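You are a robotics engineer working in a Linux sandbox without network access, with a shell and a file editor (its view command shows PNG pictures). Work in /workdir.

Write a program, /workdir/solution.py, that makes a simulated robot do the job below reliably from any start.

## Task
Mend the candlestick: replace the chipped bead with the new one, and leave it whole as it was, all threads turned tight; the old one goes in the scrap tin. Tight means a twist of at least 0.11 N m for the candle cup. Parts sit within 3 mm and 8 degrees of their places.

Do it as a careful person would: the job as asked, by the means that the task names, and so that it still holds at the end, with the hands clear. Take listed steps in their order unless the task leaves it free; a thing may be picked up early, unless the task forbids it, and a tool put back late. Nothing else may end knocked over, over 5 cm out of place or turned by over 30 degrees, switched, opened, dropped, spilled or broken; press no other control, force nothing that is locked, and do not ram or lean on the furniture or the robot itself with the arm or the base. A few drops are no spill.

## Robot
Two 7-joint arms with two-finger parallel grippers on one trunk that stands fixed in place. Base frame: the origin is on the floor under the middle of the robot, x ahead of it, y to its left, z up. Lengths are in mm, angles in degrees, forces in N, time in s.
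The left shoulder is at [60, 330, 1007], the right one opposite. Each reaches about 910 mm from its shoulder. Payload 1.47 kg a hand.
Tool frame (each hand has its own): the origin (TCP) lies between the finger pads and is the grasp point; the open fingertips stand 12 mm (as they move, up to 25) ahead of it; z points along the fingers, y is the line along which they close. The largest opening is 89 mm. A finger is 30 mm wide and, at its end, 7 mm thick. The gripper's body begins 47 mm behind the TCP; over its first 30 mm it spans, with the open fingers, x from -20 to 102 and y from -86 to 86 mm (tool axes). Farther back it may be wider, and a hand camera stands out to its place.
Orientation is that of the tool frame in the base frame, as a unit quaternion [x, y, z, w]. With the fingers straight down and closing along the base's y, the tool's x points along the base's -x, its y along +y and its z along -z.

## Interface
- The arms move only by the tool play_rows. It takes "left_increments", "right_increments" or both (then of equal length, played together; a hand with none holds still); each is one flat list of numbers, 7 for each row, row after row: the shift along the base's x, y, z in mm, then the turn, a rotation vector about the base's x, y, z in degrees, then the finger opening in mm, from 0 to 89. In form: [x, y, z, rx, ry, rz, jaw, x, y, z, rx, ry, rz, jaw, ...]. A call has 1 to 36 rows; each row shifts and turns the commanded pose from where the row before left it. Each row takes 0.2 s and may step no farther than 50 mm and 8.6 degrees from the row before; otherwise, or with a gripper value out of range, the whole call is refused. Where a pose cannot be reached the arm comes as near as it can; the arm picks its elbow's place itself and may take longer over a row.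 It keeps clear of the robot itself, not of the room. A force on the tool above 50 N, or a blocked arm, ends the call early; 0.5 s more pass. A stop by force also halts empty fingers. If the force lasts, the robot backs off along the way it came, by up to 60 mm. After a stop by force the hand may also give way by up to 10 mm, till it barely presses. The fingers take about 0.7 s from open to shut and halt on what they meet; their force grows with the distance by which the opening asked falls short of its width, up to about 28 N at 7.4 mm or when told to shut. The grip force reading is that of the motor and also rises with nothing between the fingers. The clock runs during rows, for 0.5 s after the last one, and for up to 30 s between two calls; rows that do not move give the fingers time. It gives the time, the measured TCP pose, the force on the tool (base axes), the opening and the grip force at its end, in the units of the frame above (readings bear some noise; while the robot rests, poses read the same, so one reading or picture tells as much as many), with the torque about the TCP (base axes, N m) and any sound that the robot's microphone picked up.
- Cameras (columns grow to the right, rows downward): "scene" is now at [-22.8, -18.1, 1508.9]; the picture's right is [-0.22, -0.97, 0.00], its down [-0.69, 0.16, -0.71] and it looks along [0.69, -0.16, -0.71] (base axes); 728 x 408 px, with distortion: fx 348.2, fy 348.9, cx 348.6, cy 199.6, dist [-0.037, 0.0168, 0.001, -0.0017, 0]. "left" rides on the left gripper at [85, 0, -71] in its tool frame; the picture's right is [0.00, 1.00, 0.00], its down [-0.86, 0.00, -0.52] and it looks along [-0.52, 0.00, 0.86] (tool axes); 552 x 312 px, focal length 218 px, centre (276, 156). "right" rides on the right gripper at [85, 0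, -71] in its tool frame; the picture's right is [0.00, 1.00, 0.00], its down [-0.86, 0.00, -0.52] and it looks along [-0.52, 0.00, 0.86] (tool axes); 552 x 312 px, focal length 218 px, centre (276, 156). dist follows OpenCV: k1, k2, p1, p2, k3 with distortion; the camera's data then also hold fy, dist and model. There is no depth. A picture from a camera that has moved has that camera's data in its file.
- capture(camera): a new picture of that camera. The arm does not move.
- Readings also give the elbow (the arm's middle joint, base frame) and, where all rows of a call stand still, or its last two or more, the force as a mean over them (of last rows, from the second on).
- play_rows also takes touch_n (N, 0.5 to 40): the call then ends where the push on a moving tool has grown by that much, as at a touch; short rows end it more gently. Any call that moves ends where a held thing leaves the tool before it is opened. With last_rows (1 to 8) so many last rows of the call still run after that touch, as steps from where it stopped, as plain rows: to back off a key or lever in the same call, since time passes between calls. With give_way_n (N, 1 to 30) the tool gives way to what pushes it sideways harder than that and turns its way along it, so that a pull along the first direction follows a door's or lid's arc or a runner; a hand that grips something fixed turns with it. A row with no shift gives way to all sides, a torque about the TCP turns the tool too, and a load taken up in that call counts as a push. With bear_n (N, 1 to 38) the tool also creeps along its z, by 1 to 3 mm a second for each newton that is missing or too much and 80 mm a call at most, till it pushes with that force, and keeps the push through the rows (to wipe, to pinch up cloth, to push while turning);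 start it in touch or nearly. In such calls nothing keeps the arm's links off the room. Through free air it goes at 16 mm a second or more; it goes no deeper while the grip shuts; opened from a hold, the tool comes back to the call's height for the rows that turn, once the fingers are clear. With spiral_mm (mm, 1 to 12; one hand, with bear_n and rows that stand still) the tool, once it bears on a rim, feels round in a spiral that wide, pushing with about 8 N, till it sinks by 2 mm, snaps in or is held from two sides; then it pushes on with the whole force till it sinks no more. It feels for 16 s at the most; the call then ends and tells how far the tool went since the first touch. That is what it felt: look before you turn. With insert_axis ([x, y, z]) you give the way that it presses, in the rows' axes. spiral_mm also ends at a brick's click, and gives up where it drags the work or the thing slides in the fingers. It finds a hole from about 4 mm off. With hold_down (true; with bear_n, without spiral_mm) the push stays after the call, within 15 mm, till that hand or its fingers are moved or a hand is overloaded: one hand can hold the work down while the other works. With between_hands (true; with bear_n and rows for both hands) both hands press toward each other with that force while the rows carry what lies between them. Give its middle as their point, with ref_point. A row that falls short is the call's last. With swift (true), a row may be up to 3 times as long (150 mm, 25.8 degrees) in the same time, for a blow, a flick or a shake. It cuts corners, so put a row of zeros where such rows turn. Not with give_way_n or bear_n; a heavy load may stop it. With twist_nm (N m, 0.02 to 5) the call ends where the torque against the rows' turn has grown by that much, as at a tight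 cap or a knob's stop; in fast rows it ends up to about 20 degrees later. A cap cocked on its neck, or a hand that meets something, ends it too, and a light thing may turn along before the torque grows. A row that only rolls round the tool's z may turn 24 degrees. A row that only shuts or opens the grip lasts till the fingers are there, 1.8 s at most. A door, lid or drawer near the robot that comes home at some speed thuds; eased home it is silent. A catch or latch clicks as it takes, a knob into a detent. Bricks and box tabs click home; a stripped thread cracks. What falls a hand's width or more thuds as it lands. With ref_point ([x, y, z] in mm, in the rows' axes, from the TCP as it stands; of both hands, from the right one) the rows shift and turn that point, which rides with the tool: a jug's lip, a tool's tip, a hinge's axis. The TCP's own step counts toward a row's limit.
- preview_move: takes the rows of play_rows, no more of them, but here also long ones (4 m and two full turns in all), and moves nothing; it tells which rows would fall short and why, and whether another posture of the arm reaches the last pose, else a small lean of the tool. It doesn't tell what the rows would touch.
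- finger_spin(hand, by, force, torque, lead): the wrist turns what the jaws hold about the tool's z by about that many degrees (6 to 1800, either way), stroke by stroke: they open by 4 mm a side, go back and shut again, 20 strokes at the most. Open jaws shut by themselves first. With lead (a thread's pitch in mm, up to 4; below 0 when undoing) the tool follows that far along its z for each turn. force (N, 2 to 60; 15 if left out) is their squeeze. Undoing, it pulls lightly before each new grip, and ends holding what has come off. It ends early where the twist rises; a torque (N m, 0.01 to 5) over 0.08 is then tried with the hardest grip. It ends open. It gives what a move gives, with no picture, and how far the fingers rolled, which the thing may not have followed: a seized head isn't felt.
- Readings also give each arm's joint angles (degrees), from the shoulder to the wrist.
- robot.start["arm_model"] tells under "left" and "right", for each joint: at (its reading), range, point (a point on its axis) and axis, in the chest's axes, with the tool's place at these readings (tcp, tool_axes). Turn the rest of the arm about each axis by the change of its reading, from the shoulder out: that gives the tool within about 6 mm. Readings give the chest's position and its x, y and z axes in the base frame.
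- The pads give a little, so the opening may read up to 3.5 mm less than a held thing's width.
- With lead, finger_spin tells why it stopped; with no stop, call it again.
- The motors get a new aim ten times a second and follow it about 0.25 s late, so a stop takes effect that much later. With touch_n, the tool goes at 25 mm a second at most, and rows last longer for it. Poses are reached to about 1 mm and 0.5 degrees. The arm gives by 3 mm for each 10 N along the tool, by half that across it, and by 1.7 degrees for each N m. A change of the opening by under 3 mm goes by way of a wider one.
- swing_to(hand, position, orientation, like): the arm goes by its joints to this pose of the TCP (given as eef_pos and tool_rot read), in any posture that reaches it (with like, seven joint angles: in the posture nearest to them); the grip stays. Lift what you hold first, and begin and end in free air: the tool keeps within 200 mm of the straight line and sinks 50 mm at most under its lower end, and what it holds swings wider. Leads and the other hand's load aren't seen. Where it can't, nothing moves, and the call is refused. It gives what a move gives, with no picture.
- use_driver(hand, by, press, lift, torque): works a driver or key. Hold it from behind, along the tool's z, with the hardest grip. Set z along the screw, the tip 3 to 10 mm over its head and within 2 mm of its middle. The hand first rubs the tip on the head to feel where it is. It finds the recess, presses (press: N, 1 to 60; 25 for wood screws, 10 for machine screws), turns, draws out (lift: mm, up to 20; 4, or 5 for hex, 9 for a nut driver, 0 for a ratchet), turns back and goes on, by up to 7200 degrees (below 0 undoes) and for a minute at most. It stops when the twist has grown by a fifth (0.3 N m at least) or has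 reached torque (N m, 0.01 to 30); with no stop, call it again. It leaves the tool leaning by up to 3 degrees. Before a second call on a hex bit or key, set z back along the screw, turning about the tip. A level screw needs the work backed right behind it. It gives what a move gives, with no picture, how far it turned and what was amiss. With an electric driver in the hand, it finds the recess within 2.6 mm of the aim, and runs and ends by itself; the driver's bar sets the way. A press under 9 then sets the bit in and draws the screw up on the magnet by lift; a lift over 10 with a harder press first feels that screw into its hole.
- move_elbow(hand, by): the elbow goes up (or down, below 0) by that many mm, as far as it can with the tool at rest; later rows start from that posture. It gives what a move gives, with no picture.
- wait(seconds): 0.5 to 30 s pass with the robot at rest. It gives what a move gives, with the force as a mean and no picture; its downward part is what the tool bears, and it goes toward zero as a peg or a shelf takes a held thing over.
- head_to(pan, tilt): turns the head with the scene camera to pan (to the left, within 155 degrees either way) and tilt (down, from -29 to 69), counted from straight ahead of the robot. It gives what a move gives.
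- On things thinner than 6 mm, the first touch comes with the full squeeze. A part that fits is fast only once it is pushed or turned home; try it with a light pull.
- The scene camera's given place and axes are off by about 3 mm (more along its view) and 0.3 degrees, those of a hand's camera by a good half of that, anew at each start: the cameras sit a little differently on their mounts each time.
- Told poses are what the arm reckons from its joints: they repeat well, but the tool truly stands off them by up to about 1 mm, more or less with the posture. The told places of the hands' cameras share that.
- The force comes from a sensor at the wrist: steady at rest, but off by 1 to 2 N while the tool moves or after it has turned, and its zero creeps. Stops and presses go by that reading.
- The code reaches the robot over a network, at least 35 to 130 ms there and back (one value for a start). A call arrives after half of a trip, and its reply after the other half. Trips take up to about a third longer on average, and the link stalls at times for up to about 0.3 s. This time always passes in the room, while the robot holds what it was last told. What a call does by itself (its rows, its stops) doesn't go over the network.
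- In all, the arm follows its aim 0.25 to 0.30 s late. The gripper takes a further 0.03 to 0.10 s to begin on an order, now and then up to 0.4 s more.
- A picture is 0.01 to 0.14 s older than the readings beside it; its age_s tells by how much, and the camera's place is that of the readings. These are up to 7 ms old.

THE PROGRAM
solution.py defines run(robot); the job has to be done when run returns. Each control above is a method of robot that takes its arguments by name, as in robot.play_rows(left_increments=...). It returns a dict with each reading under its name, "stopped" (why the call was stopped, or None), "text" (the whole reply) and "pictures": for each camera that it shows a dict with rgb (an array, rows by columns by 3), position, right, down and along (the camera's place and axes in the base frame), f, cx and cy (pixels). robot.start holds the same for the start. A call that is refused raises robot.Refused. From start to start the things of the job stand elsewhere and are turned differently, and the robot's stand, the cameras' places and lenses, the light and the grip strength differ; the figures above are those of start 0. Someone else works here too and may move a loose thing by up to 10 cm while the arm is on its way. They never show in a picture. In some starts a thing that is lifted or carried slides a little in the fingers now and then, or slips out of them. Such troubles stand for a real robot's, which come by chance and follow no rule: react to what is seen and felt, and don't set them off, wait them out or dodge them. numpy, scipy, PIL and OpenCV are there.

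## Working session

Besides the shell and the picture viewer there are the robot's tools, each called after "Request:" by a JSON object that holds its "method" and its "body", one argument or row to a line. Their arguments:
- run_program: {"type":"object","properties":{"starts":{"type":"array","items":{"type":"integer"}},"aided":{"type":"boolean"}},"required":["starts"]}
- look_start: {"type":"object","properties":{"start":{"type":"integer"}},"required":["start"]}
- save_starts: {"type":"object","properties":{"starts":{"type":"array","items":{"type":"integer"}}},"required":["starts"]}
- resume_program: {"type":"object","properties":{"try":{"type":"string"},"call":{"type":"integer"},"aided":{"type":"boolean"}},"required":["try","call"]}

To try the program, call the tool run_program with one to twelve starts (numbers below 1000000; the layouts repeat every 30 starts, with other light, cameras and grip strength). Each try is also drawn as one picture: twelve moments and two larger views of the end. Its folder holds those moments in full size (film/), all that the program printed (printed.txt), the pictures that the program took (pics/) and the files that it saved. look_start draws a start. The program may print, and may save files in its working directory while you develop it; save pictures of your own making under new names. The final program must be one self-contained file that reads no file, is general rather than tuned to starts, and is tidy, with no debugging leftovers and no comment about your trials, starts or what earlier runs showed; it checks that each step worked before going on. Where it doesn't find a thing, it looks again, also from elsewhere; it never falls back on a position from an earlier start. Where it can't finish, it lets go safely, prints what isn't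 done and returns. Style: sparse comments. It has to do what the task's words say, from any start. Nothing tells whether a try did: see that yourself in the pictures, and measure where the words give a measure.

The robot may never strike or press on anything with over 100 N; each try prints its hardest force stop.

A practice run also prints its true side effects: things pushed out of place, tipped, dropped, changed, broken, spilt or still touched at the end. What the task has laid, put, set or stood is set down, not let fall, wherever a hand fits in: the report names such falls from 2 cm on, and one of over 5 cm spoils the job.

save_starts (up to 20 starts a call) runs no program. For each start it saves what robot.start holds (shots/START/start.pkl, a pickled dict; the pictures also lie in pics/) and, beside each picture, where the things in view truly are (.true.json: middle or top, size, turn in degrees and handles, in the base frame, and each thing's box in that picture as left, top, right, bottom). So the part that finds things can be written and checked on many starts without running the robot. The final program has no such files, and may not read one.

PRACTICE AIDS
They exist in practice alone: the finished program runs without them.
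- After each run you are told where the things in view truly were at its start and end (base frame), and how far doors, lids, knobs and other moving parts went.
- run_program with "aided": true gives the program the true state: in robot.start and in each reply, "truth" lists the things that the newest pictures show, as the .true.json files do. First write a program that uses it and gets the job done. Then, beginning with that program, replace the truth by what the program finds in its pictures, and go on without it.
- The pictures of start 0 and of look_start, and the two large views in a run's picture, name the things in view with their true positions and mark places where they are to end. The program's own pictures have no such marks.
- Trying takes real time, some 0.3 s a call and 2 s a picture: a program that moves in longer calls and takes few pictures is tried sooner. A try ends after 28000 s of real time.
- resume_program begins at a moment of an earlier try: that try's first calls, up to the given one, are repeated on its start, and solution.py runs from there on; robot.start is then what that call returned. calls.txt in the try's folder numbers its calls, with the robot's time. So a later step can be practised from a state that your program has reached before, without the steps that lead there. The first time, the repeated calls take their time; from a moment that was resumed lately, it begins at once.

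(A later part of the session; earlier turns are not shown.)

```bash
cd /workdir && cat src/10_view.py src/20_find.py; cat dev/inject.py dev/trace.py; cat tl.sh; ls -d runs/024*
```

```text
class View:
    """One picture with its camera model, colour maps and the pixels that the robot hides."""

    HUES = {"teal": (180, 22, 0.22), "blue": (228, 20, 0.3), "red": (356, 14, 0.4), "brass": (45, 15, 0.3)}

    def __init__(self, picture, bodies=(), mount=np.zeros(6)):
        self.told = np.array(picture["position"], float), vec(picture["right"], picture["down"], picture["along"])
        self.remount(mount)
        self.focal = vec(picture["f"], picture.get("fy", picture["f"]))
        self.centre = vec(picture["cx"], picture["cy"])
        self.dist = np.array(picture.get("dist", np.zeros(5)), float)
        rgb = np.asarray(picture["rgb"], np.float32) / 255
        self.open = np.ones(rgb.shape[:2], np.float32)
        for body in bodies:
            self.hide(body)
        self.rgb = self.balanced(rgb)
        smooth = cv2.GaussianBlur(self.rgb, (0, 0), 0.6)
        self.hue, self.sat, self.val = cv2.split(cv2.cvtColor(smooth, cv2.COLOR_RGB2HSV))
        self.maps = {}

    def remount(self, mount):
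        """Shift (mm) and turn (degrees) the camera from its told place, along its own axes."""
        pos, axes = self.told
        self.mount = np.array(mount)
        self.pos = pos + mount[:3] @ axes
        self.axes = Rotation.from_rotvec(mount[3:], degrees=True).as_matrix().T @ axes

    def balanced(self, rgb):
        """Scale the channels so that the grey bench top reads (1, 1, 1)."""
        pixels = cv2.blur(rgb, (3, 3))[::4, ::4][self.open[::4, ::4] > 0]
        if len(pixels):
            top = pixels.max(1)
            pixels = pixels[(top - pixels.min(1) < 0.25 * top) & (top > 0.55 * np.percentile(top, 90))]
        return rgb / np.median(pixels, 0) if len(pixels) > 50 else rgb / np.float32(0.7)

    def project(self, points):
        q = (np.asarray(points, float) - self.pos) @ self.axes.T
        xy = q[..., :2] / np.maximum(q[..., 2:], 1.0)
        if self.dist.any():
            k1, k2, p1, p2, k3 = self.dist
            x, y = xy[..., 0], xy[..., 1]
            r2 = np.minimum(x * x + y * y, 4)
            k = 1 + r2 * (k1 + r2 * (k2 + r2 * k3))
            xy = np.stack([x * k + 2 * p1 * x * y + p2 * (r2 + 2 * x * x),
                           y * k + 2 * p2 * x * y + p1 * (r2 + 2 * y * y)], -1)
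        return np.clip(xy * self.focal + self.centre, -9000, 9000)

    def ray(self, pixel):
        guess = np.array(pixel, float)
        for _ in range(6):
            way = unit(np.append((guess - self.centre) / self.focal, 1) @ self.axes)
            guess += pixel - self.project(self.pos + 500 * way)
        return way

    def on_level(self, pixel, z):
        way = self.ray(pixel)
        return self.pos + way * (z - self.pos[2]) / min(way[2], -1e-3)

    def hull(self, points):
        return cv2.convexHull(self.project(points).astype(np.float32))[:, 0]

    def hide(self, points):
        ahead = points[(points - self.pos) @ self.axes[2] > 15]
        if len(ahead) > 2:
            cv2.fillConvexPoly(self.open, np.round(self.hull(ahead)).astype(np.int32), 0)

    def without(self, shape, pos, rot=np.eye(3)):
        """A copy in which a shape, with a small margin, counts as hidden."""
        view = copy.copy(self)
        view.open = self.open.copy()
        for _, profile in shape:
            view.hide(pos + revolve([(r + 3, z + dz) for r, z in profile for dz in (-3, 3)], 24) @ rot.T)
        return view

    def colour(self, name):
        if name not in self.maps:
            hue, spread, sat = self.HUES[name]
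            off = np.abs((self.hue - hue + 180) % 360 - 180)
            self.maps[name] = (ramp(off, spread + 5, spread - 5) * ramp(self.sat, sat - 0.1, sat + 0.1)
                               * ramp(self.sat * self.val, 0.04, 0.12))
        return self.maps[name]

    @staticmethod
    def sample(image, pixels):
        flat = np.asarray(pixels, np.float32)
        flat = flat.reshape(flat.shape[0] if flat.ndim > 2 else 1, -1, 2)
        values = cv2.remap(image, flat, None, cv2.INTER_LINEAR)
        return values.reshape(np.shape(pixels)[:-1] + image.shape[2:])


def axes_about(axis):
    x = unit(np.cross([0, 1, 0] if abs(axis[1]) < 0.9 else [1, 0, 0], axis))
    return np.column_stack([x, np.cross(axis, x), axis])


def revolve(profile, count=48):
    a = np.linspace(0, 2 * np.pi, count, endpoint=False)
    return np.vstack([np.column_stack([r * np.cos(a), r * np.sin(a), np.full(count, z)]) for r, z in profile])


def outline(view, shape, pos, rot):
    """Points on the visible outline of a shape: its own coordinates, image normals and colours."""
    hulls = []
    for _, profile in shape:
        local = revolve(profile)
        pixels = view.project(pos + local @ rot.T).astype(np.float32)
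        order = cv2.convexHull(pixels, returnPoints=False)[:, 0]
        order = np.append(order, order[0])
        hulls.append((local[order], pixels[order]))
    points, normals, colours = [], [], []
    for index, (local, pixels) in enumerate(hulls):
        steps = np.diff(pixels, axis=0)
        length = np.append(0, np.cumsum(np.linalg.norm(steps, axis=1)))
        if shape[index][0] is None or not 10 < length[-1] < 3000:
            continue
        others = [hull for i, (_, hull) in enumerate(hulls) if i != index]
        for s in np.arange(0.1, length[-1], max(2.0, length[-1] / 70)):
            i = np.searchsorted(length, s) - 1
            part = (s - length[i]) / (length[i + 1] - length[i])
            normal = unit([steps[i, 1], -steps[i, 0]])
            outside = tuple(float(v) for v in pixels[i] + part * steps[i] + 1.5 * normal)
            if all(cv2.pointPolygonTest(hull, outside, False) < 0 for hull in others):
                points.append(local[i] + part * (local[i + 1] - local[i]))
                normals.append(normal)
                colours.append(shape[index][0])
    points, normals = np.reshape(points, (-1, 3)), np.reshape(normals, (-1, 2))
    if not colours:
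        return points, normals, np.array(colours)
    seen = view.sample(view.open, view.project(pos + points @ rot.T) + normals) > 0.99
    return points[seen], normals[seen], np.array(colours)[seen]


def find_edges(view, pixels, normals, colours, reach):
    """Along each normal, the offset at which the part's colour ends, and whether there is one."""
    step, pad, bleed = 0.5, 5, 0.3
    offsets = np.arange(-reach - pad * step, reach + pad * step + 0.01, step)
    lines = pixels[:, None] + offsets[None, :, None] * normals[:, None]
    rgb = view.sample(view.rgb, lines)
    rgb = rgb - 0.6 * rgb.mean(-1, keepdims=True)
    own = np.zeros(lines.shape[:2])
    for name in set(colours):
        own[colours == name] = view.sample(view.colour(name), lines[colours == name])
    change = np.linalg.norm(np.roll(rgb, 1, 1) - np.roll(rgb, -1, 1), axis=-1)
    inside = np.maximum(np.roll(own, 2, 1), np.roll(own, pad, 1))
    score = change * np.maximum(inside - 0.8 * np.roll(own, -pad, 1), 0) * (1 - 0.4 * np.abs(offsets) / reach)
    best = pad + score[:, pad:-pad].argmax(1)
    near = best[:, None] + np.arange(-2, 3)
    weight = np.take_along_axis(change, near, 1) ** 2 + 1e-9
    return (offsets[near] * weight).sum(1) / weight.sum(1) + bleed, score[np.arange(len(best)), best] > 0.03


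class Fit:
    """Pose of a shape from its outline in one or more views.

    shift (mm) and tilt (degrees) tell how far it may stray along and about the frame's axes.
    With calibrate, the camera's seat on its mount is fitted too.
    """

    def __init__(self, views, shape, pos, axis=UP, shift=(20, 20, 0), tilt=(0, 0), frame=np.eye(3), reach=8,
                 calibrate=False):
        self.views, self.frame, self.calibrate = views, frame, calibrate
        self.start = np.array(pos, float), axes_about(axis)
        scale = np.concatenate([shift, tilt, calibrate * vec(1.5, 1.5, 1.5, 0.15, 0.15, 0.15)])
        free = np.flatnonzero(scale)
        x = np.zeros(len(scale))
        self.score = 0.0
        for span in (reach, reach, max(reach / 2, 2.5), 2.5, 2.5):
            pos, rot = self.pose(x)
            marks = [mark for mark in (self.mark(view, shape, pos, rot, span) for view in views) if mark]
            if not marks:
                break
            found = np.concatenate([mark[4] for mark in marks])
            for _ in range(3):
                miss = self.misses(marks, x)
                slopes = np.column_stack([self.misses(marks, x + 0.01 * e) - miss for e in np.eye(len(x))[free]]) / 0.01
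                weight = 0.5 * found / (1 + (miss / (0.3 * span)) ** 2)
                prior = 1 / scale[free] ** 2
                x[free] -= np.linalg.solve(slopes.T @ (slopes * weight[:, None]) + np.diag(prior),
                                           slopes.T @ (weight * miss) + prior * x[free])
            self.score = float(np.sum(found * ramp(np.abs(self.misses(marks, x)), 2.2, 0.8)) / max(len(found), 20))
        self.pos, rot = self.pose(x)
        self.axis = rot[:, 2]

    def pose(self, x):
        if self.calibrate:
            for view in self.views:
                view.remount(x[5:])
        tilt = Rotation.from_rotvec(self.frame[:, :2] @ x[3:5], degrees=True).as_matrix()
        return self.start[0] + self.frame @ x[:3], tilt @ self.start[1]

    @staticmethod
    def mark(view, shape, pos, rot, span):
        points, normals, colours = outline(view, shape, pos, rot)
        if not len(points):
            return None
        pixels = view.project(pos + points @ rot.T)
        offsets, found = find_edges(view, pixels, normals, colours, span)
        return view, points, normals, pixels + offsets[:, None] * normals, found

    def misses(self, marks, x):
        pos, rot = self.pose(x)
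        return np.concatenate([((view.project(pos + points @ rot.T) - edges) * normals).sum(1)
                               for view, points, normals, edges, _ in marks])


GRID_STEP = 2.5
GRID = np.stack(np.meshgrid(np.arange(300, 1050, GRID_STEP), np.arange(-550, 650, GRID_STEP), [TABLE],
                            indexing="ij"), -1)[:, :, 0]


def disc(radius):
    size = 2 * int(round(radius)) + 1
    return cv2.getStructuringElement(cv2.MORPH_ELLIPSE, (size, size))


def cell_of(points):
    cells = np.round((np.asarray(points)[..., :2] - GRID[0, 0, :2]) / GRID_STEP).astype(int)
    cells = np.clip(cells, 0, np.array(GRID.shape[:2]) - 1)
    return cells[..., 0], cells[..., 1]


def grid_distance(point):
    return np.hypot(GRID[..., 0] - point[0], GRID[..., 1] - point[1])


def grid_around(point, radius):
    (top, bottom), (left, right) = cell_of([point - radius, point + radius])
    return GRID[top:bottom + 1, left:right + 1]


def best_cell(score, grid=GRID):
    cell = np.unravel_index(score.argmax(), score.shape)
    return grid[cell].copy(), float(score[cell])


def find_candlestick(views):
    """The place where a red bead stands over a blue bead over a brass foot."""
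    total = 0.0
    for view in views:
        blue, red, brass = (cv2.GaussianBlur(view.sample(view.colour(name) * view.open, view.project(GRID + z * UP)),
                                             (0, 0), size / GRID_STEP)
                            for name, z, size in (("blue", 32, 12), ("red", 77, 12), ("brass", 8, 30)))
        total = total + np.sqrt(blue * red) * ramp(brass, 0.05, 0.25)
    place, score = best_cell(total)
    return place if score > 0.25 else None


def blobs(view, colour, z):
    """Patches of a colour as (place at height z, diameter in mm, share of plain surroundings)."""
    mask = cv2.morphologyEx((view.colour(colour) * view.open > 0.5).astype(np.uint8), cv2.MORPH_CLOSE, disc(1))
    for contour in cv2.findContours(mask, cv2.RETR_EXTERNAL, cv2.CHAIN_APPROX_NONE)[0]:
        moments = cv2.moments(cv2.convexHull(contour))
        if moments["m00"] < 12:
            continue
        pixel = vec(moments["m10"], moments["m01"]) / moments["m00"]
        place = view.on_level(pixel, z)
        radius = np.sqrt(moments["m00"] / np.pi) + 0.5
        slant = view.ray(pixel) @ view.axes[2]
        ring = pixel + revolve([(1.6 * radius, 0), (2.0 * radius, 0)], 24)[:, :2]
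        seen = view.sample(view.open, ring) > 0.5
        plain = seen & (view.sample(view.sat, ring) < 0.22) & (view.sample(view.val, ring) > 0.45)
        yield place, 2 * radius * norm(place - view.pos) * slant ** 1.5 / view.focal[0], plain.sum() / max(seen.sum(), 1)


def tin_kernels(yaw):
    """Filters that sum the edges along the long and the short sides of the tin's rim."""
    along, across = turn(UP, yaw)[:2, :2].T
    for way, normal, half, offset in ((along, across, 45, 44), (across, along, 35, 54)):
        kernels = []
        for sign in (1, -1):
            kernel = np.zeros((61, 61), np.uint8)
            ends = [30 + (sign * offset * normal + t * way)[::-1] / GRID_STEP for t in (-half, half)]
            cv2.line(kernel, *(tuple(int(v) for v in np.round(16 * e)) for e in ends), 255, 1, cv2.LINE_AA, 4)
            kernels.append(kernel.astype(np.float32) / float(kernel.sum()))
        yield normal.tolist(), kernels


def find_tin(views, grid):
    """Place and yaw of the grey tin, from the four sides of its rim."""
    maps = []
    for view in views:
        pixels = view.project(grid + 27 * UP)
        seen = cv2.erode(view.sample(view.open, pixels), disc(2))
        grey = cv2.GaussianBlur(view.sample(view.val, pixels), (0, 0), 0.7)
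        coloured = ramp(view.sample(view.sat * np.minimum(view.val, 0.6), pixels), 0.08, 0.14)
        usable = seen * (1 - cv2.dilate(coloured, disc(2)))
        slopes = np.gradient(grey) * usable
        dark = ramp(grey, 0.85, 0.65) * usable
        near, far = (cv2.boxFilter(dark, -1, (n, n), normalize=False) for n in (59, 75))
        alone = ramp((far - near) / (75 ** 2 - 59 ** 2), 0.45, 0.1)
        maps.append((slopes, alone * ramp(cv2.blur(coloured * seen, (41, 41)), 0.4, 0.1)))
    best = (None, 0.0, 0.0)
    for yaw in range(0, 180, 6):
        sides = []
        for (nx, ny), kernels in tin_kernels(yaw):
            edges = sum(weight * cv2.dilate(ramp(np.abs(dx * nx + dy * ny) - np.abs(dy * nx - dx * ny), 0.01, 0.05),
                                            disc(1)) for (dx, dy), weight in maps)
            sides += [cv2.filter2D(edges.astype(np.float32), -1, kernel) for kernel in kernels]
        place, score = best_cell(np.prod(np.maximum(sides, 0), 0) ** 0.25, grid)
        if score > best[2]:
            best = (place, float(yaw), score)
    return best




# ---- development: lets parts fall now and then, to practise the recovery
import zlib
_play = Hand.play
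_inj = {}
def _play2(self, rows, **options):
    if not _inj:
        rng = np.random.default_rng(zlib.crc32(str(self.rig.robot.start['left_eef_pos']).encode()) + int(np.asarray(self.rig.robot.start['pictures']['scene']['rgb']).sum()))
        _inj.update(rng=rng, n=0, at=set(rng.choice(INJECT_RANGE, INJECT_COUNT, replace=False).tolist()))
    if self.part and not options and np.abs(np.array(rows)[:, :3]).sum() > 80 and len(rows) <= 30:
        _inj['n'] += 1
        first = self.part.name not in _inj and self.part.name != 'new bead'
        _inj[self.part.name] = 1
        first = first and _inj['rng'].random() < 0.55
        if _inj['n'] - 1 in _inj['at'] or first:
            k = int(_inj['rng'].integers(0, 2 if first else max(len(rows) - 1, 1)))
            rows = list(rows) + [[0] * 6] * 6
            flat = [float(v) for i, row in enumerate(rows) for v in (*row, min(self.width + 8, 89) if k <= i < k + 3 else 0)]
            print(f'(injected: {self.part.name} row {k} of {len(rows) - 6}, t={self.rig.state["time"]})')
            self.rig.call("play_rows", **{f"{self.side}_increments": flat})
            return _play(self, [[0] * 6])
    return _play(self, rows, **options)
Hand.play = _play2
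INJECT_RANGE, INJECT_COUNT = 14, 1


# ---- development tracer (not part of the final program)
import pickle, time, traceback
np.set_printoptions(precision=1, suppress=True, linewidth=250)
def LOG(*a):
    with open('log.txt', 'a') as f: print(*a, file=f)
NAMES = {'candlestick foot': 'foot', 'candle cup': 'cup', 'brass drip dish': 'dish', 'chipped bead': 'old', 'new bead': 'new', 'scrap tin': 'tin'}
class Traced:
    def __init__(s, robot):
        s.robot, s.start, s.Refused, s.n, s.seen = robot, robot.start, robot.Refused, 0, {}
        s.state = dict(robot.start); s.held = None
        for t in robot.start.get('truth') or []:
            if t['name'] in NAMES: s.seen[t['name']] = (*map(int, t['centre']), int(t.get('yaw', 0)), int(t['tilt']))
        pickle.dump(dict(robot.start), open('start.pkl', 'wb'))
    def __getattr__(s, name):
        def f(**k):
            try: r = getattr(s.robot, name)(**k)
            except s.Refused as e:
                LOG('   REFUSED', name, e); raise
            s.n += 1; s.state.update(r)
            h = k.get('hand') or next((x for x in SIDES if x + '_increments' in k), None)
            line = f"  {s.n} {s.state['time']} {name[:5]}"
            if name == 'capture':
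                line += ' ' + k['camera']
                pickle.dump({**{a: b for a, b in s.state.items() if a not in ('pictures', 'arm_model')}, 'camera': k['camera'], 'pic': r['pictures'][k['camera']]}, open(f'p{s.n:03d}.pkl', 'wb'))
            elif h and h + '_eef_pos' in r:
                rows = np.reshape(k.get(h + '_increments', [0] * 7), (-1, 7))
                e = Rotation.from_matrix(Rotation.from_quat(r[h + '_tool_rot']).as_matrix() @ np.diag([1., -1, -1])).as_euler('ZYX', degrees=True)
                line += f" {h[0]} n{len(rows)} d{rows.sum(0)[[0, 1, 2, 5]]} j{rows[-1, 6]:.0f} " + ' '.join(f'{a[:5]}={b}' for a, b in k.items() if not isinstance(b, (list, str)))
                line += f" -> {r[h + '_eef_pos']} {e} F{r[h + '_wrist_force']} T{r[h + '_ft_torque'][2]} w{r[h + '_grip_width']}"
            extra = [l[:200] for l in r['text'].split('\n') if not l.startswith(('left_', 'right_', 'left joints', 'right joints', 'chest', 'head', 'time', 'pictures'))]
            if name != 'capture' and extra: line += ' !' + ' '.join('TOUCH' + l[14:17] if 'force on the tool changed' in l else l for l in extra)
            for t in r.get('truth') or []:
                if t['name'] in NAMES:
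                    v = (*map(int, t['centre']), int(t.get('yaw', 0)), int(t['tilt']))
                    if s.seen.get(t['name']) != v:
                        o = s.seen.get(t['name'])
                        if o and apart(o, v) > 8 and min(norm(np.array(v[:3]) - s.state[x + '_eef_pos']) for x in SIDES) > 40: line += f" JUMP{o}"
                        s.seen[t['name']] = v; line += f" <{NAMES[t['name']]} {' '.join(map(str, v))}>"
            if h and h + '_eef_pos' in r:
                p, R = np.array(r[h + '_eef_pos']), Rotation.from_quat(r[h + '_tool_rot']).as_matrix()
                held = name == 'play_rows' and rows[-1, 6] == 0 and r[h + '_grip_width'] > 10
                near = sorted((norm(np.array(t['centre']) - p - 14 * R[:, 2]), i) for i, t in enumerate(r.get('truth') or []) if t['name'] in NAMES and 'tin' not in t['name'])
                if held and near and near[0][0] < 22:
                    t = r['truth'][near[0][1]]; v = np.append((np.array(t['centre']) - p) @ R, abs(t['tilt'] - angle(R[:, 2], -UP)))
                    if s.held is None: s.held = v; line += f' HELD{v}'
                    elif np.abs(v - s.held).max() > 2.2: line += f' SLID {NAMES[t["name"]]} {s.held}->{v}'; s.held = v
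                elif not held: s.held = None
            LOG(' '.join(line.replace(',', '').replace('[ ', '[').split()))
            return r
        return f
def _brief(v):
    if isinstance(v, Pose): return f'Pose({v.pos} {v.yaw:.0f} {v.pitch:.0f})'
    if isinstance(v, Fit): return f'Fit({v.pos} ax{100 * v.axis} s{v.score:.2f})'
    if isinstance(v, (list, tuple)): return '[' + ' '.join(_brief(x) for x in v[:5]) + ']'
    if isinstance(v, float): return f'{v:.2f}'
    if isinstance(v, View): return 'view'
    if callable(v): return getattr(v, '__name__', 'f')
    return str(getattr(v, 'name', getattr(v, 'side', v)))
def _wrap(cls, name):
    inner = getattr(cls, name)
    def f(self, *a, **k):
        LOG('>', name, *map(_brief, a)); t = time.process_time()
        try: r = inner(self, *a, **k)
        except Exception as e:
            LOG('<', name, 'RAISED', repr(e)); raise
        if r is not None: LOG('<', name, _brief(r), f'cpu {time.process_time() - t:.1f}')
        return r
    f.__name__ = name
    setattr(cls, name, f)
for _n, _f in list(vars(Job).items()):
    if type(_f).__name__ == 'function' and not _n.startswith('_') and _n not in ('look', 'best_pose', 'hover', 'rod_pose', 'head_views', 'wider_views', 'advance', 'clasp', 'other', 'tin_pose'): _wrap(Job, _n)
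_wrap(World, 'sightings')
_ft = find_tin
def find_tin(*a):
    r = _ft(*a); LOG('   tin', r); return r
_fit = Fit.__init__
def _f2(self, views, *a, **k):
    _fit(self, views, *a, **k)
    if not getattr(Fit, 'quiet', False): LOG('   fit', len(views), _brief(self), np.round(views[0].mount, 2).tolist() if self.calibrate else '')
Fit.__init__ = _f2
_run = run
def run(robot):
    try: _run(Traced(robot))
    except Exception:
        LOG(traceback.format_exc()); print('CRASH', traceback.format_exc()[-600:])
# tl.sh run from-pattern [n] [width]
awk "/$2/{f=1} f" runs/$1/log.txt | grep -v "^> respot\|^< respot\|captu\|^> travel\|reach_stick\|> choose\|> take \|> grip_cup\|> threaded" | head -${3:-30} | sed 's/ax\[  0.   0. 100.\] //; s/ play_//' | cut -c1-${4:-190}
runs/024_start70
runs/024_start73
runs/024_start74
runs/024_start75
runs/024_start77
runs/024_start78
runs/024_start79
runs/024_start80
```

```bash
cd /workdir && cat runs/024_start70/printed.txt | head -30; grep -n "foot" runs/024_start70/log.txt | sed 's/.*\(^[0-9]*\):/\1/' | grep -o "^[0-9]*:[0-9 .]*\|<foot[^>]*>" | paste - - | head -40
```

```text
(injected: candle cup row 0 of 15, t=125.8)
Setback: the candle cup slipped out of the fingers.
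(injected: candle cup row 7 of 16, t=304.5)
Setback: the candle cup slipped out of the fingers.
Setback: the candle cup slipped out of the fingers.
Setback: the candle cup did not come to rest.
Setback: the candle cup did not come to rest.
Setback: the candle cup did not come to rest.
Setback: the candle cup did not come to rest.
Setback: the candle cup did not come to rest.
Setback: the candle cup did not come to rest.
Setback: the candle cup did not come to rest.
Setback: the candle cup did not come to rest.
Setback: the candle cup did not come to rest.
Setback: the candle cup did not come to rest.
Setback: the candle cup did not come to rest.
Setback: the candle cup did not come to rest.
Setback: the candle cup did not come to rest.
Setback: the candle cup did not come to rest.
Not done: the candle cup is not on the rod; the candle cup is not screwed tight.
<foot 633 90 839 -39 0>	<foot 633 91 840 -39 0>
<foot 634 91 839 -39 0>	<foot 634 91 839 -38 0>
<foot 635 89 839 171 0>	
```

```bash
cd /workdir && cat runs/024_start79/printed.txt | head -30; grep -n "foot" runs/024_start79/log.txt | grep -o "^[0-9]*:[0-9 .]*\|<foot[^>]*>" | paste - - | head -40
```

```text
(injected: candle cup row 0 of 19, t=120.5)
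Setback: the candle cup slipped out of the fingers.
(injected: drip dish row 0 of 4, t=178.8)
Setback: the drip dish slipped out of the fingers.
Setback: the chipped bead slipped out of the fingers.
94:52 104.0 	<foot 626 40 839 -123 0>
96:53 105.3 	<foot 627 40 839 -123 0>
99:55 107.7 	<foot 626 40 839 -123 0>
151:76 146.6 	<foot 628 36 839 62 0>
489:212 387.2 	<foot 627 36 839 61 0>
512:230 430.5 	<foot 627 36 840 61 0>
514:231 431.5 	<foot 627 36 839 61 0>
```

```bash
cd /workdir && sed -n 100,175p runs/024_start79/log.txt | cut -c1-260
```

```text
> grip_cup -150
56 111.0 play_ l n14 d[ 0.1 0.4 -0.4 -300.3] j36 -> [625.6 39.9 948.0] [-177.3 -0.2 -0. ] F[0.8 -1.1 -0.2] T0.0 w35.9
57 112.0 play_ l n1 d[0. 0. 0. 0.] j0 -> [625.7 39.9 948.0] [-177.3 -0.2 -0.1] F[0.4 0.4 0.1] T-0.01 w26.3 <cup 626 40 935 172 0> HELD[-0.4 0.1 13. 0.3]
58 115.4 play_ l n14 d[ 0. 0. 0.8 300. ] j0 -> [625.5 39.8 949.9] [123.1 -0.3 -0.1] F[0.5 1.3 -0.5] T0.0 w26.3 <cup 626 40 936 113 0>
> threaded
59 117.4 play_ l n7 d[0. 0. 7. 0.] j0 touch=3.0 -> [625.0 39.1 956.3] [122.9 -0.2 -0. ] F[0.1 0.1 -0.3] T0.0 w26.3 <cup 626 39 943 112 0>
< threaded False cpu 0.0
> lift_off left
60 118.5 play_ l n3 d[0. 0. 9.7 0. ] j0 touch=7 give_=1 -> [625.5 39.3 966.1] [122.9 -0.3 0. ] F[0.2 0.2 -0.7] T0.01 w26.3 <cup 626 39 952 112 0>
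> park left
> choose_spot left candle cup 0.23 left 0
< choose_spot [2.19 Pose([687.4 162.5 795. ] 345 0)] cpu 1.0
> travel left Pose([687.4 162.5 987. ] 345 0) None
61 120.5 play_ l n2 d[0. 0. 20.9 -0. ] j0 -> [625.5 39.8 986.9] [122.9 -0.2 -0. ] F[-0.1 0.1 -0.5] T0.01 w26.3 <cup 626 40 973 112 0>
62 126.1 play_ l n25 d[ 61.9 122.7 0.1 -137.9] j0 -> [687.9 163.3 987.5] [-15.1 -0.3 0. ] F[-0.9 0.8 -0.1] T0.01 w0.0 <cup 626 40 935 98 0>
63 126.9 play_ l n1 d[0. 0. 0. 0.] j0 -> [687.9 163.3 987.4] [-15.1 -0.3 0. ] F[-1.0 1.0 -0.1] T0.01 w0.0
< travel RAISED Trouble('the candle cup slipped out of the fingers')
< park RAISED Trouble('the candle cup slipped out of the fingers')
< take_off RAISED Trouble('the candle cup slipped out of the fingers')
> empty_hands
64 127.9 play_ l n1 d[0. 0. 0. 0.] j14 -> [687.9 163.3 987.5] [-15.1 -0.3 0. ] F[-0.9 1.0 0.0] T0.01 w14.1
> seek candle cup
> circle_stick
> reach_stick 120 55
> travel left Pose([625.7  40.4 975. ] 93 0) 55
65 131.6 play_ l n15 d[-62.2 -122.9 -12.5 108. ] j55 -> [626.2 39.9 975.1] [92.9 0.1 -0.1] F[-0.6 0.3 0.0] T0.01 w55.1
66 131.6 captu left
   fit 1 Fit([625.3  39.8 760. ] ax[ -0.1  -0.3 100. ] s0.96) 
< reach_stick view cpu 0.3
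67 133.7 play_ l n6 d[ -1. -0.7 -0.1 -120. ] j55 -> [625.0 40.4 975.3] [-27.7 0.2 0.1] F[-0.8 1.4 -0.1] T0.01 w55.1
68 133.7 captu left
69 135.7 play_ l n6 d[ 0.2 -1.2 -0.3 -119.5] j55 -> [625.4 38.1 975.0] [-146.8 0.4 -0. ] F[0.1 -0.3 0.1] T0.01 w55.1
70 135.7 captu left
< circle_stick [view view view] cpu 0.6
> spot_on_rod candle cup [view view view]
   fit 3 Fit([625.4  39.6 935.7] ax[ -0.1  -0.1 100. ] s0.56) 
   fit 3 Fit([625.4  39.6 935.7] ax[ -0.2  -0.1 100. ] s0.56) 
< spot_on_rod True cpu 0.4
> take_off
> unscrew
> surround candle cup -150
> reach_stick -150 50.50
> travel left Pose([625.3  39.8 975. ] -177 0) 50.50
71 137.9 play_ l n5 d[-0.1 1.7 0. -30.4] j50 -> [625.3 39.8 974.5] [-177.3 -0.1 -0.1] F[0.3 -0.7 0.0] T0.01 w50.0
72 137.9 captu left
   fit 1 Fit([625.4  40.3 760. ] ax[ -0.1  -0.3 100. ] s0.95) 
< reach_stick view cpu 0.2
73 139.9 play_ l n6 d[-0.1 -0. -29.5 0. ] j50 touch=5 -> [625.1 39.2 945.5] [-177. -0.1 -0.1] F[-0.1 -0.3 0.4] T0.01 w50.0
> grip_cup -150
74 141.3 play_ l n4 d[0.1 0.6 2.5 -0.2] j50 -> [625.1 39.7 947.3] [-177. -0.1 -0. ] F[0.3 -0.3 0.0] T0.0 w50.0
75 142.5 play_ l n1 d[0. 0. 0. 0.] j0 -> [625.1 40.0 947.3] [-177. -0.1 -0.1] F[-0.3 0.5 0.2] T0.01 w26.6 HELD[-0.9 -0.1 12.3 0.2]
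76 146.6 play_ l n14 d[ 0. 0. 0.8 300. ] j0 -> [625.4 39.9 950.9] [122.6 0. -0.2] F[-0.9 0.3 -0.1] T0.0 w25.9 <foot 628 36 839 62 0> <dish 628 36 907 59 0> <cup 628 37 938 -75 0> <old 628 36 885 59 0> SLID cup [-0.9 -0.1 12.3 0.2]->[-3.8 0.6 12.9 0.2]
> threaded
77 149.3 play_ l n7 d[0. 0. 7. 0.] j0 touch=3.0 -> [625.7 40.6 955.6] [122.6 -0.1 -0.1] F[-0.1 -0.1 -0.4] T0.01 w25.9 <cup 629 37 943 -75 0>
< threaded False cpu 0.0
> lift_off left
78 150.5 play_ l n3 d[0. 0. 10.4 0. ] j0 touch=7 give_=1 -> [625.2 40.7 966.1] [122.6 -0.1 -0.1] F[0.2 0.2 -0.4] T-0.01 w25.9 <cup 628 37 953 -75 0>
> park left
> choose_spot left candle cup 0.11 left 0
< choose_spot [2.26 Pose([687.5 162.5 795. ] 345 0)] cpu 1.0
> travel left Pose([687.5 162.5 987. ] 345 0) None
79 152.5 play_ l n2 d[0. 0. 20.9 0. ] j0 -> [625.6 40.4 987.9] [122.6 -0.1 -0.1] F[-0.1 0.2 -0.4] T-0.01 w25.9 <cup 629 37 973 -73 0>
80 156.9 play_ l n19 d[ 61.9 122.1 -0.9 -137.6] j0 -> [688.0 161.3 987.6] [-14.7 -0.2 0.1] F[-0.9 1.2 -0.3] T0.0 w25.9 <cup 684 163 972 150 0> SLID cup [-3.8 0.6 12.9 0.2]->[-4.4 -0.6 15.6 0.3]
81 156.9 captu left
> set_down left Pose([687.5 162.5 795. ] 345 0) 760.00 22
82 158.8 play_ l n5 d[ -0.5 1.2 -175.3 -0.3] j0 -> [687.5 162.9 811.8] [-15.2 0. 0.3] F[-0.5 1.1 -0.9] T-0.01 w25.9 <cup 683 165 797 149 0>
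83 160.4 play_ l n5 d[ 0. 0. -16.5 0. ] j0 touch=3.0 -> [687.8 163.5 795.4] [-15.1 0. 0.3] F[0.1 0.3 -0.4] T0.0 w25.9 <cup 683 165 780 149 0>
84 161.8 play_ l n11 d[ 0. 0. -15.1 0. ] j0 touch=3.0 -> [688.2 163.2 794.5] [-15.2 0. 0.3] F[0.0 0.0 0.3] T0.01 w25.9 !TOUCH 4 <cup 684 165 779 149 0>
85 163.0 play_ l n10 d[ 0. 0. -14.2 0. ] j0 touch=3.0 -> [687.7 163.3 794.5] [-15.1 0. 0.3] F[0.5 -0.1 0.5] T0.0 w25.9 !TOUCH 3 <cup 683 165 779 149 0>
86 163.9 play_ l n1 d[0. 0. 0. 0.] j40 -> [687.7 163.3 794.4] [-15.1 0. 0.3] F[0.0 0.0 0.0] T-0.01 w40.0
> take_off
> choose_spot left drip dish 0 left 0
< choose_spot [62.81 Pose([725.  100.  783.5] 345 0)] cpu 1.3
> surround drip dish 0 0
> reach_stick 0 79
> travel left Pose([625.4  40.3 975. ] -27 0) 79
```

```bash
cd /workdir && grep -n "171 0>" runs/024_start70/log.txt | head -2; sed -n 112,165p runs/024_start70/log.txt | grep -v "captu\|travel\|reach_st" | cut -c1-260
```

```text
155:78 151.0 play_ l n14 d[ 0. 0. 0.8 300. ] j0 -> [633.4 92.0 948.2] [127.4 0.1 -0.1] F[-2.1 -0.7 -2.1] T-0.1 w26.5 <foot 635 89 839 171 0> <dish 635 89 907 170 0> <cup 635 89 935 49 0> <old 635 89 885 170 0> SLID cup [0. -0.7 13.2 0.2]->[-3.3 -0.6 13.2 0.1]
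62 123.3 play_ l n3 d[0. 0. 9.9 0. ] j0 touch=7 give_=1 -> [633.4 92.4 966.0] [127.4 -0.1 -0.1] F[-0.2 -0.1 -0.8] T0.0 w26.0 <cup 634 92 953 -156 0>
> park left
> choose_spot left candle cup 0.10 left 0
< choose_spot [60.33 Pose([737.5 137.5 795. ] 15 0)] cpu 1.4
63 125.8 play_ l n2 d[0. 0. 21. -0.] j0 -> [633.4 92.0 986.5] [127.4 -0.1 -0.1] F[0.1 0.0 -0.7] T0.01 w26.0 <cup 633 91 973 -156 0>
64 130.7 play_ l n21 d[ 82.9 51.5 0.5 -112.4] j0 -> [715.6 143.4 986.6] [15.2 -0.1 0.1] F[-1.5 -0.3 -0.2] T0.0 w0.0 <cup 634 91 935 -162 0>
65 131.5 play_ l n1 d[0. 0. 0. 0.] j0 -> [715.7 143.4 986.5] [15.2 -0.1 0.1] F[-1.6 -0.4 -0.1] T0.0 w0.0
< park RAISED Trouble('the candle cup slipped out of the fingers')
< take_off RAISED Trouble('the candle cup slipped out of the fingers')
> empty_hands
66 132.6 play_ l n1 d[0. 0. 0. 0.] j14 -> [715.7 143.4 986.5] [15.2 -0.1 0.1] F[-1.6 -0.5 -0.4] T-0.01 w14.1
> seek candle cup
> circle_stick
67 135.6 play_ l n11 d[-81.8 -51. -11.5 82.3] j55 -> [634.9 93.0 976.0] [97.5 0. -0.2] F[-0.8 -0.2 -0.1] T0.0 w54.4
   fit 1 Fit([633.7  92.4 760. ] ax[ -0.1  -0.1 100. ] s0.94) 
69 137.9 play_ l n6 d[ -1.3 -0.9 -1. -119.9] j55 -> [633.9 91.7 974.2] [-22.5 -0.1 0.1] F[-1.4 -0.4 -0.2] T-0.01 w54.4
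71 140.1 play_ l n6 d[ -0.3 0.4 0.8 -120.1] j55 -> [632.6 93.0 974.6] [-142.7 -0. 0.1] F[0.3 0.2 0.2] T0.0 w54.4
< circle_stick [view view view] cpu 0.6
> spot_on_rod candle cup [view view view]
   fit 3 Fit([633.7  92.7 935.3] ax[ -0.7  -2.  100. ] s0.44) 
   fit 3 Fit([634.   92.9 935.3] ax[-2.9 -4.1 99.9] s0.45) 
< spot_on_rod True cpu 0.4
> take_off
> unscrew
> surround candle cup -150
73 142.2 play_ l n4 d[ 1.1 -0.6 0.4 -29.8] j50 -> [633.9 91.7 975.6] [-172.5 0.2 -0.1] F[1.1 0.1 0.4] T0.01 w50.4
   fit 1 Fit([633.8  92.9 760. ] ax[ -0.1  -0.1 100. ] s0.94) 
75 144.6 play_ l n7 d[-0.2 1. -30.6 0. ] j50 touch=5 -> [634.0 92.7 944.6] [-172.4 0.2 -0.2] F[0.0 -0.1 -0.1] T0.0 w50.4
> grip_cup -150
76 146.2 play_ l n5 d[-0.3 -0. 3.4 -0. ] j50 -> [633.8 92.5 947.9] [-172.4 0.2 -0.1] F[0.2 0.0 -0.3] T0.0 w50.4
77 147.5 play_ l n1 d[0. 0. 0. 0.] j0 -> [633.9 91.7 948.2] [-172.5 0.2 0. ] F[1.0 -2.3 0.4] T-0.02 w26.5 <cup 634 91 935 -161 0> HELD[0. -0.7 13.2 0.2]
78 151.0 play_ l n14 d[ 0. 0. 0.8 300. ] j0 -> [633.4 92.0 948.2] [127.4 0.1 -0.1] F[-2.1 -0.7 -2.1] T-0.1 w26.5 <foot 635 89 839 171 0> <dish 635 89 907 170 0> <cup 635 89 935 49 0> <old 635 89 885 170 0> SLID cup [0. -0.7 13.2 0.2]->[-3.3 -0.6 13.2 0.1]
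> threaded
79 153.1 play_ l n7 d[0. 0. 7. 0.] j0 touch=3.0 -> [633.5 92.0 956.1] [127.5 0.1 -0.1] F[0.2 0.0 -0.7] T-0.01 w26.5 <cup 635 89 943 49 0>
< threaded False cpu 0.0
> lift_off left
80 154.3 play_ l n3 d[0. 0. 9.9 0. ] j0 touch=7 give_=1 -> [633.2 92.3 966.6] [127.5 0.1 -0.1] F[-0.1 -0.2 -0.7] T0.0 w26.5 <cup 635 90 953 49 0>
> park left
> choose_spot left candle cup -0.23 left 0
< choose_spot [60.62 Pose([737.6 137.5 795. ] 15 -0)] cpu 0.8
81 156.3 play_ l n2 d[0. 0. 20.4 0. ] j0 -> [633.7 93.0 986.9] [127.5 0.1 -0.1] F[0.0 -0.1 -0.7] T0.0 w26.5 <cup 636 90 974 49 0>
```

```bash
cd /workdir && sh tl.sh 024_start70 " 30[0-4]\.[0-9] play" 110 230 | grep -v "^   fit"
```

```text
161 300.6 l n9 d[-0. -0.7 -43.2 0. ] j42 touch=4 -> [734.4 137.5 796.5] [14.8 -0. 0.1] F[-0.1 -0.1 -0.5] T0.01 w42.0
< close_in True cpu 1.1
163 302.4 l n1 d[0. 0. 0. 0.] j0 -> [734.3 137.4 796.7] [14.8 -0. 0.1] F[-0.1 -0.4 -0.2] T0.02 w26.0 <cup 734 137 779 -62 0> HELD[-0.4 0.3 17.7 0.1]
< pick left cpu 1.3
< take True cpu 1.3
> start_cup
> find_rod candle cup 150
164 304.5 l n6 d[-18.6 5.3 190.3 -0. ] j0 -> [715.1 142.9 986.8] [14.8 -0.1 0.1] F[-0.1 -0.3 -0.7] T0.01 w26.0 <cup 715 143 969 -62 0>
165 309.6 l n22 d[-80.6 -52.4 0.2 112.6] j0 -> [635.2 90.0 986.2] [127.3 0.4 -0. ] F[1.5 0.5 -0.1] T0.01 w0.0 !heard: thud JUMP(715 143 969 -62 0) <cup 742 211 779 152 180>
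166 310.4 l n1 d[0. 0. 0. 0.] j0 -> [635.2 90.0 986.2] [127.3 0.4 -0. ] F[1.5 0.6 -0.1] T0.01 w0.0
< travel RAISED Trouble('the candle cup slipped out of the fingers')
< find_rod RAISED Trouble('the candle cup slipped out of the fingers')
< start_cup RAISED Trouble('the candle cup slipped out of the fingers')
> empty_hands
167 311.5 l n1 d[0. 0. 0. 0.] j14 -> [635.2 90.0 986.2] [127.3 0.4 -0. ] F[1.4 0.4 -0.1] T0.01 w14.1
> seek candle cup
> circle_stick
168 313.0 l n4 d[-0.7 0.5 -11.2 -29.9] j55 -> [634.7 90.2 975.2] [97.4 -0.2 -0.2] F[0.6 0.2 0.3] T0.01 w54.8
170 315.3 l n6 d[ 0.2 0. -0.2 -120. ] j55 -> [635.1 90.4 975.0] [-22.8 -0.2 -0.1] F[0.0 0.0 -0.4] T0.01 w54.8
172 317.4 l n6 d[ -0.2 -0.2 -0. -119.8] j55 -> [634.4 89.5 975.1] [-142.3 -0.1 0.1] F[2.1 0.4 0.2] T0.02 w54.8
< circle_stick [view view view] cpu 0.4
> spot_on_rod candle cup [view view view]
< spot_on_rod False cpu 0.4
> sightings candle cup [view view view view]
< sightings [[741.2 209.1 779. ] [950.9  49.  779. ] [657.1 193.4 779. ] [628.6 282.6 779. ]] cpu 0.1
> examine candle cup [741.2 209.1 779. ]
< choose_grasp [left Pose([741.2 209.1 855. ] 345 0)] cpu 0.2
175 323.6 l n21 d[106.8 119.6 -120.1 127.3] j70 -> [742.0 210.2 854.8] [-14.8 -0.2 -0.3] F[0.2 -0.1 0.5] T0.01 w69.5
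< choose_grasp [left Pose([741.2 209.1 855. ] 45 0)] cpu 0.1
177 326.2 l n4 d[-5.4 0.9 120.2 0. ] j70 -> [736.4 211.1 974.6] [-14.8 0. 0.2] F[0.1 -0.1 -0.2] T0.0 w69.5
178 329.3 l n12 d[ 4.8 -2. -119.6 59.8] j70 -> [741.8 209.2 855.7] [45.2 -0.1 -0. ] F[0.3 -0.3 0.1] T0.0 w69.5
< examine True cpu 2.1
> pick candle cup left
< choose_grasp [left Pose([741.8 205.7 792.2] 270 -24)] cpu 0.3
> close_in left candle cup Pose([741.8 205.7 792.2] 270 -24)
180 332.7 l n4 d[-5.8 1. 119.3 -0. ] j70 -> [736.2 210.3 973.2] [45.2 -0.1 0.1] F[-0.1 -0.2 -0.5] T0.01 w69.5
181 338.0 l n19 d[-21.8 0.4 1.8 -135.2] j42 -> [713.5 211.7 976.6] [-90.2 24.2 -0.4] F[0.2 -0.3 1.5] T0.02 w42.8
183 340.0 l n4 d[ 28.6 -6.7 -137.9 0. ] j42 -> [742.2 204.5 838.2] [-90. 24.2 0.2] F[0.3 -0.5 1.5] T0.03 w42.8
185 343.2 l n9 d[ 0.2 0.6 -44.5 0. ] j42 touch=4 -> [742.9 205.1 794.7] [-89.8 24.2 0.4] F[0.2 0.1 0.2] T0.01 w42.8
< close_in True cpu 1.2
187 345.1 l n1 d[0. 0. 0. 0.] j0 -> [742.7 205.1 794.3] [-89.8 24.2 0.4] F[0.2 0.1 0.2] T0.0 w26.9 <cup 743 211 779 152 180> HELD[ 0.9 -0.2 16.4 155.8]
< pick left cpu 1.5
> park left
< choose_spot [263.48 Pose([736.6 203.6 787.6] 345 60)] cpu 1.0
188 348.2 l n7 d[-32.6 6. 192.7 -0. ] j0 -> [709.6 210.9 984.9] [-90.3 24.1 -0.3] F[0.4 0.1 -0.8] T0.02 w26.9 <cup 709 217 969 157 180>
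189 352.9 l n16 d[27. -7.3 2.1 75.1] j0 -> [737.5 202.4 989.2] [-14.1 -60. -0.6] F[1.1 2.0 -6.5] T-0.3 w26.9 <cup 752 198 982 -107 96> SLID cup [ 0.9 -0.2 16.4 155.8]->[1.3 0.6 16.7 36. ]
190 354.2 move_ l n1 d[0 0 0 0] j0 by=200 -> [737.4 202.1 988.9] [-14.1 -60. -0.6] F[1.1 1.7 -6.5] T-0.26 w26.9 !left hand out of reach approached as far as the arm can: row 1
> set_down left Pose([736.6 203.6 787.6] 345 60) 760.00 22
192 357.1 l n6 d[ -0.8 1.5 -182.9 -0.4] j0 -> [736.6 204.9 805.5] [-15.9 -60.3 0.9] F[1.0 1.7 -6.2] T-0.24 w26.9 <cup 751 201 799 -108 96> HELD[1.8 0. 16.2 35.7]
193 358.8 l n5 d[ 0. 0. -16.5 0. ] j0 touch=3.0 -> [736.7 204.6 789.2] [-15.9 -60.1 0.8] F[-0.1 0.1 -0.3] T-0.02 w26.9 <cup 751 200 782 -108 96>
194 360.6 l n11 d[ 0. 0. -15.2 0. ] j0 touch=3.0 -> [736.8 205.0 785.5] [-15.8 -60.2 0.6] F[0.8 -0.3 -0.1] T0.02 w26.9 !TOUCH 6 <cup 751 201 778 -108 95>
195 361.9 l n8 d[ 0. 0. -11.5 0. ] j0 touch=3.0 -> [736.8 205.0 785.5] [-15.8 -60.2 0.6] F[0.9 -0.1 0.3] T0.0 w26.9 !TOUCH 3
196 363.0 l n1 d[0. 0. 0. 0.] j41 -> [736.7 204.9 785.3] [-15.8 -60.2 0.6] F[0.0 0.1 0.0] T-0.01 w40.7 <cup 751 201 774 -105 90>
< take False cpu 2.7
> seek candle cup
> circle_stick
197 364.9 l n6 d[ 0. 0. 189.7 -0. ] j41 -> [736.6 204.5 974.0] [-15. -60.1 -0.2] F[0.1 0.5 0.1] T-0.06 w40.7
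198 369.9 l n18 d[-101.6 -114. 1. 112.6] j55 -> [636.3 91.2 976.6] [97.6 -0.2 0.2] F[-0.2 -0.4 3.8] T0.01 w54.8
199 371.6 move_ l n1 d[0 0 0 0] j0 by=200 -> [636.0 91.6 977.1] [97.4 -0.2 -0. ] F[-0.4 -0.8 4.1] T0.0 w54.8 !left hand out of reach approached as far as the arm can: row 1
201 373.7 l n6 d[ -1.2 -1.7 -2.1 -119.9] j55 -> [634.5 88.9 974.3] [-23. 0. 0.1] F[-0.8 -0.9 3.7] T-0.01 w54.8
203 375.8 l n6 d[ 0.3 1. 0.7 -119.8] j55 -> [635.3 90.2 975.3] [-142.5 -0.3 -0.1] F[0.8 -0.4 4.2] T0.0 w54.8
< circle_stick [view view view] cpu 0.4
> spot_on_rod candle cup [view view view]
< spot_on_rod False cpu 0.3
> sightings candle cup [view view view view]
< sightings [[751.2 201.1 779. ] [956.6 152.1 779. ] [949.4  47.4 779. ] [658.2 195.7 779. ] [827.4 330.8 779. ]] cpu 0.2
> examine candle cup [751.2 201.1 779. ]
< choose_grasp [left Pose([751.2 201.1 855. ] 345 0)] cpu 0.2
206 382.1 l n22 d[115.9 110.9 -120.3 127.6] j70 -> [751.1 200.6 855.1] [-14.6 0.2 -0.1] F[-1.1 -1.1 4.5] T-0.01 w69.9
< choose_grasp [left Pose([751.2 201.1 855. ] 45 0)] cpu 0.1
208 384.2 l n5 d[-17.6 3.3 119.9 -0. ] j70 -> [733.2 204.7 974.4] [-14.6 0.2 -0. ] F[-1.0 -1.3 3.5] T-0.02 w69.9
209 387.4 l n12 d[ 18. -3.6 -119.4 59.6] j70 -> [751.1 200.1 855.1] [44.7 0.2 0.2] F[-0.9 -0.8 4.2] T-0.01 w69.9
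```

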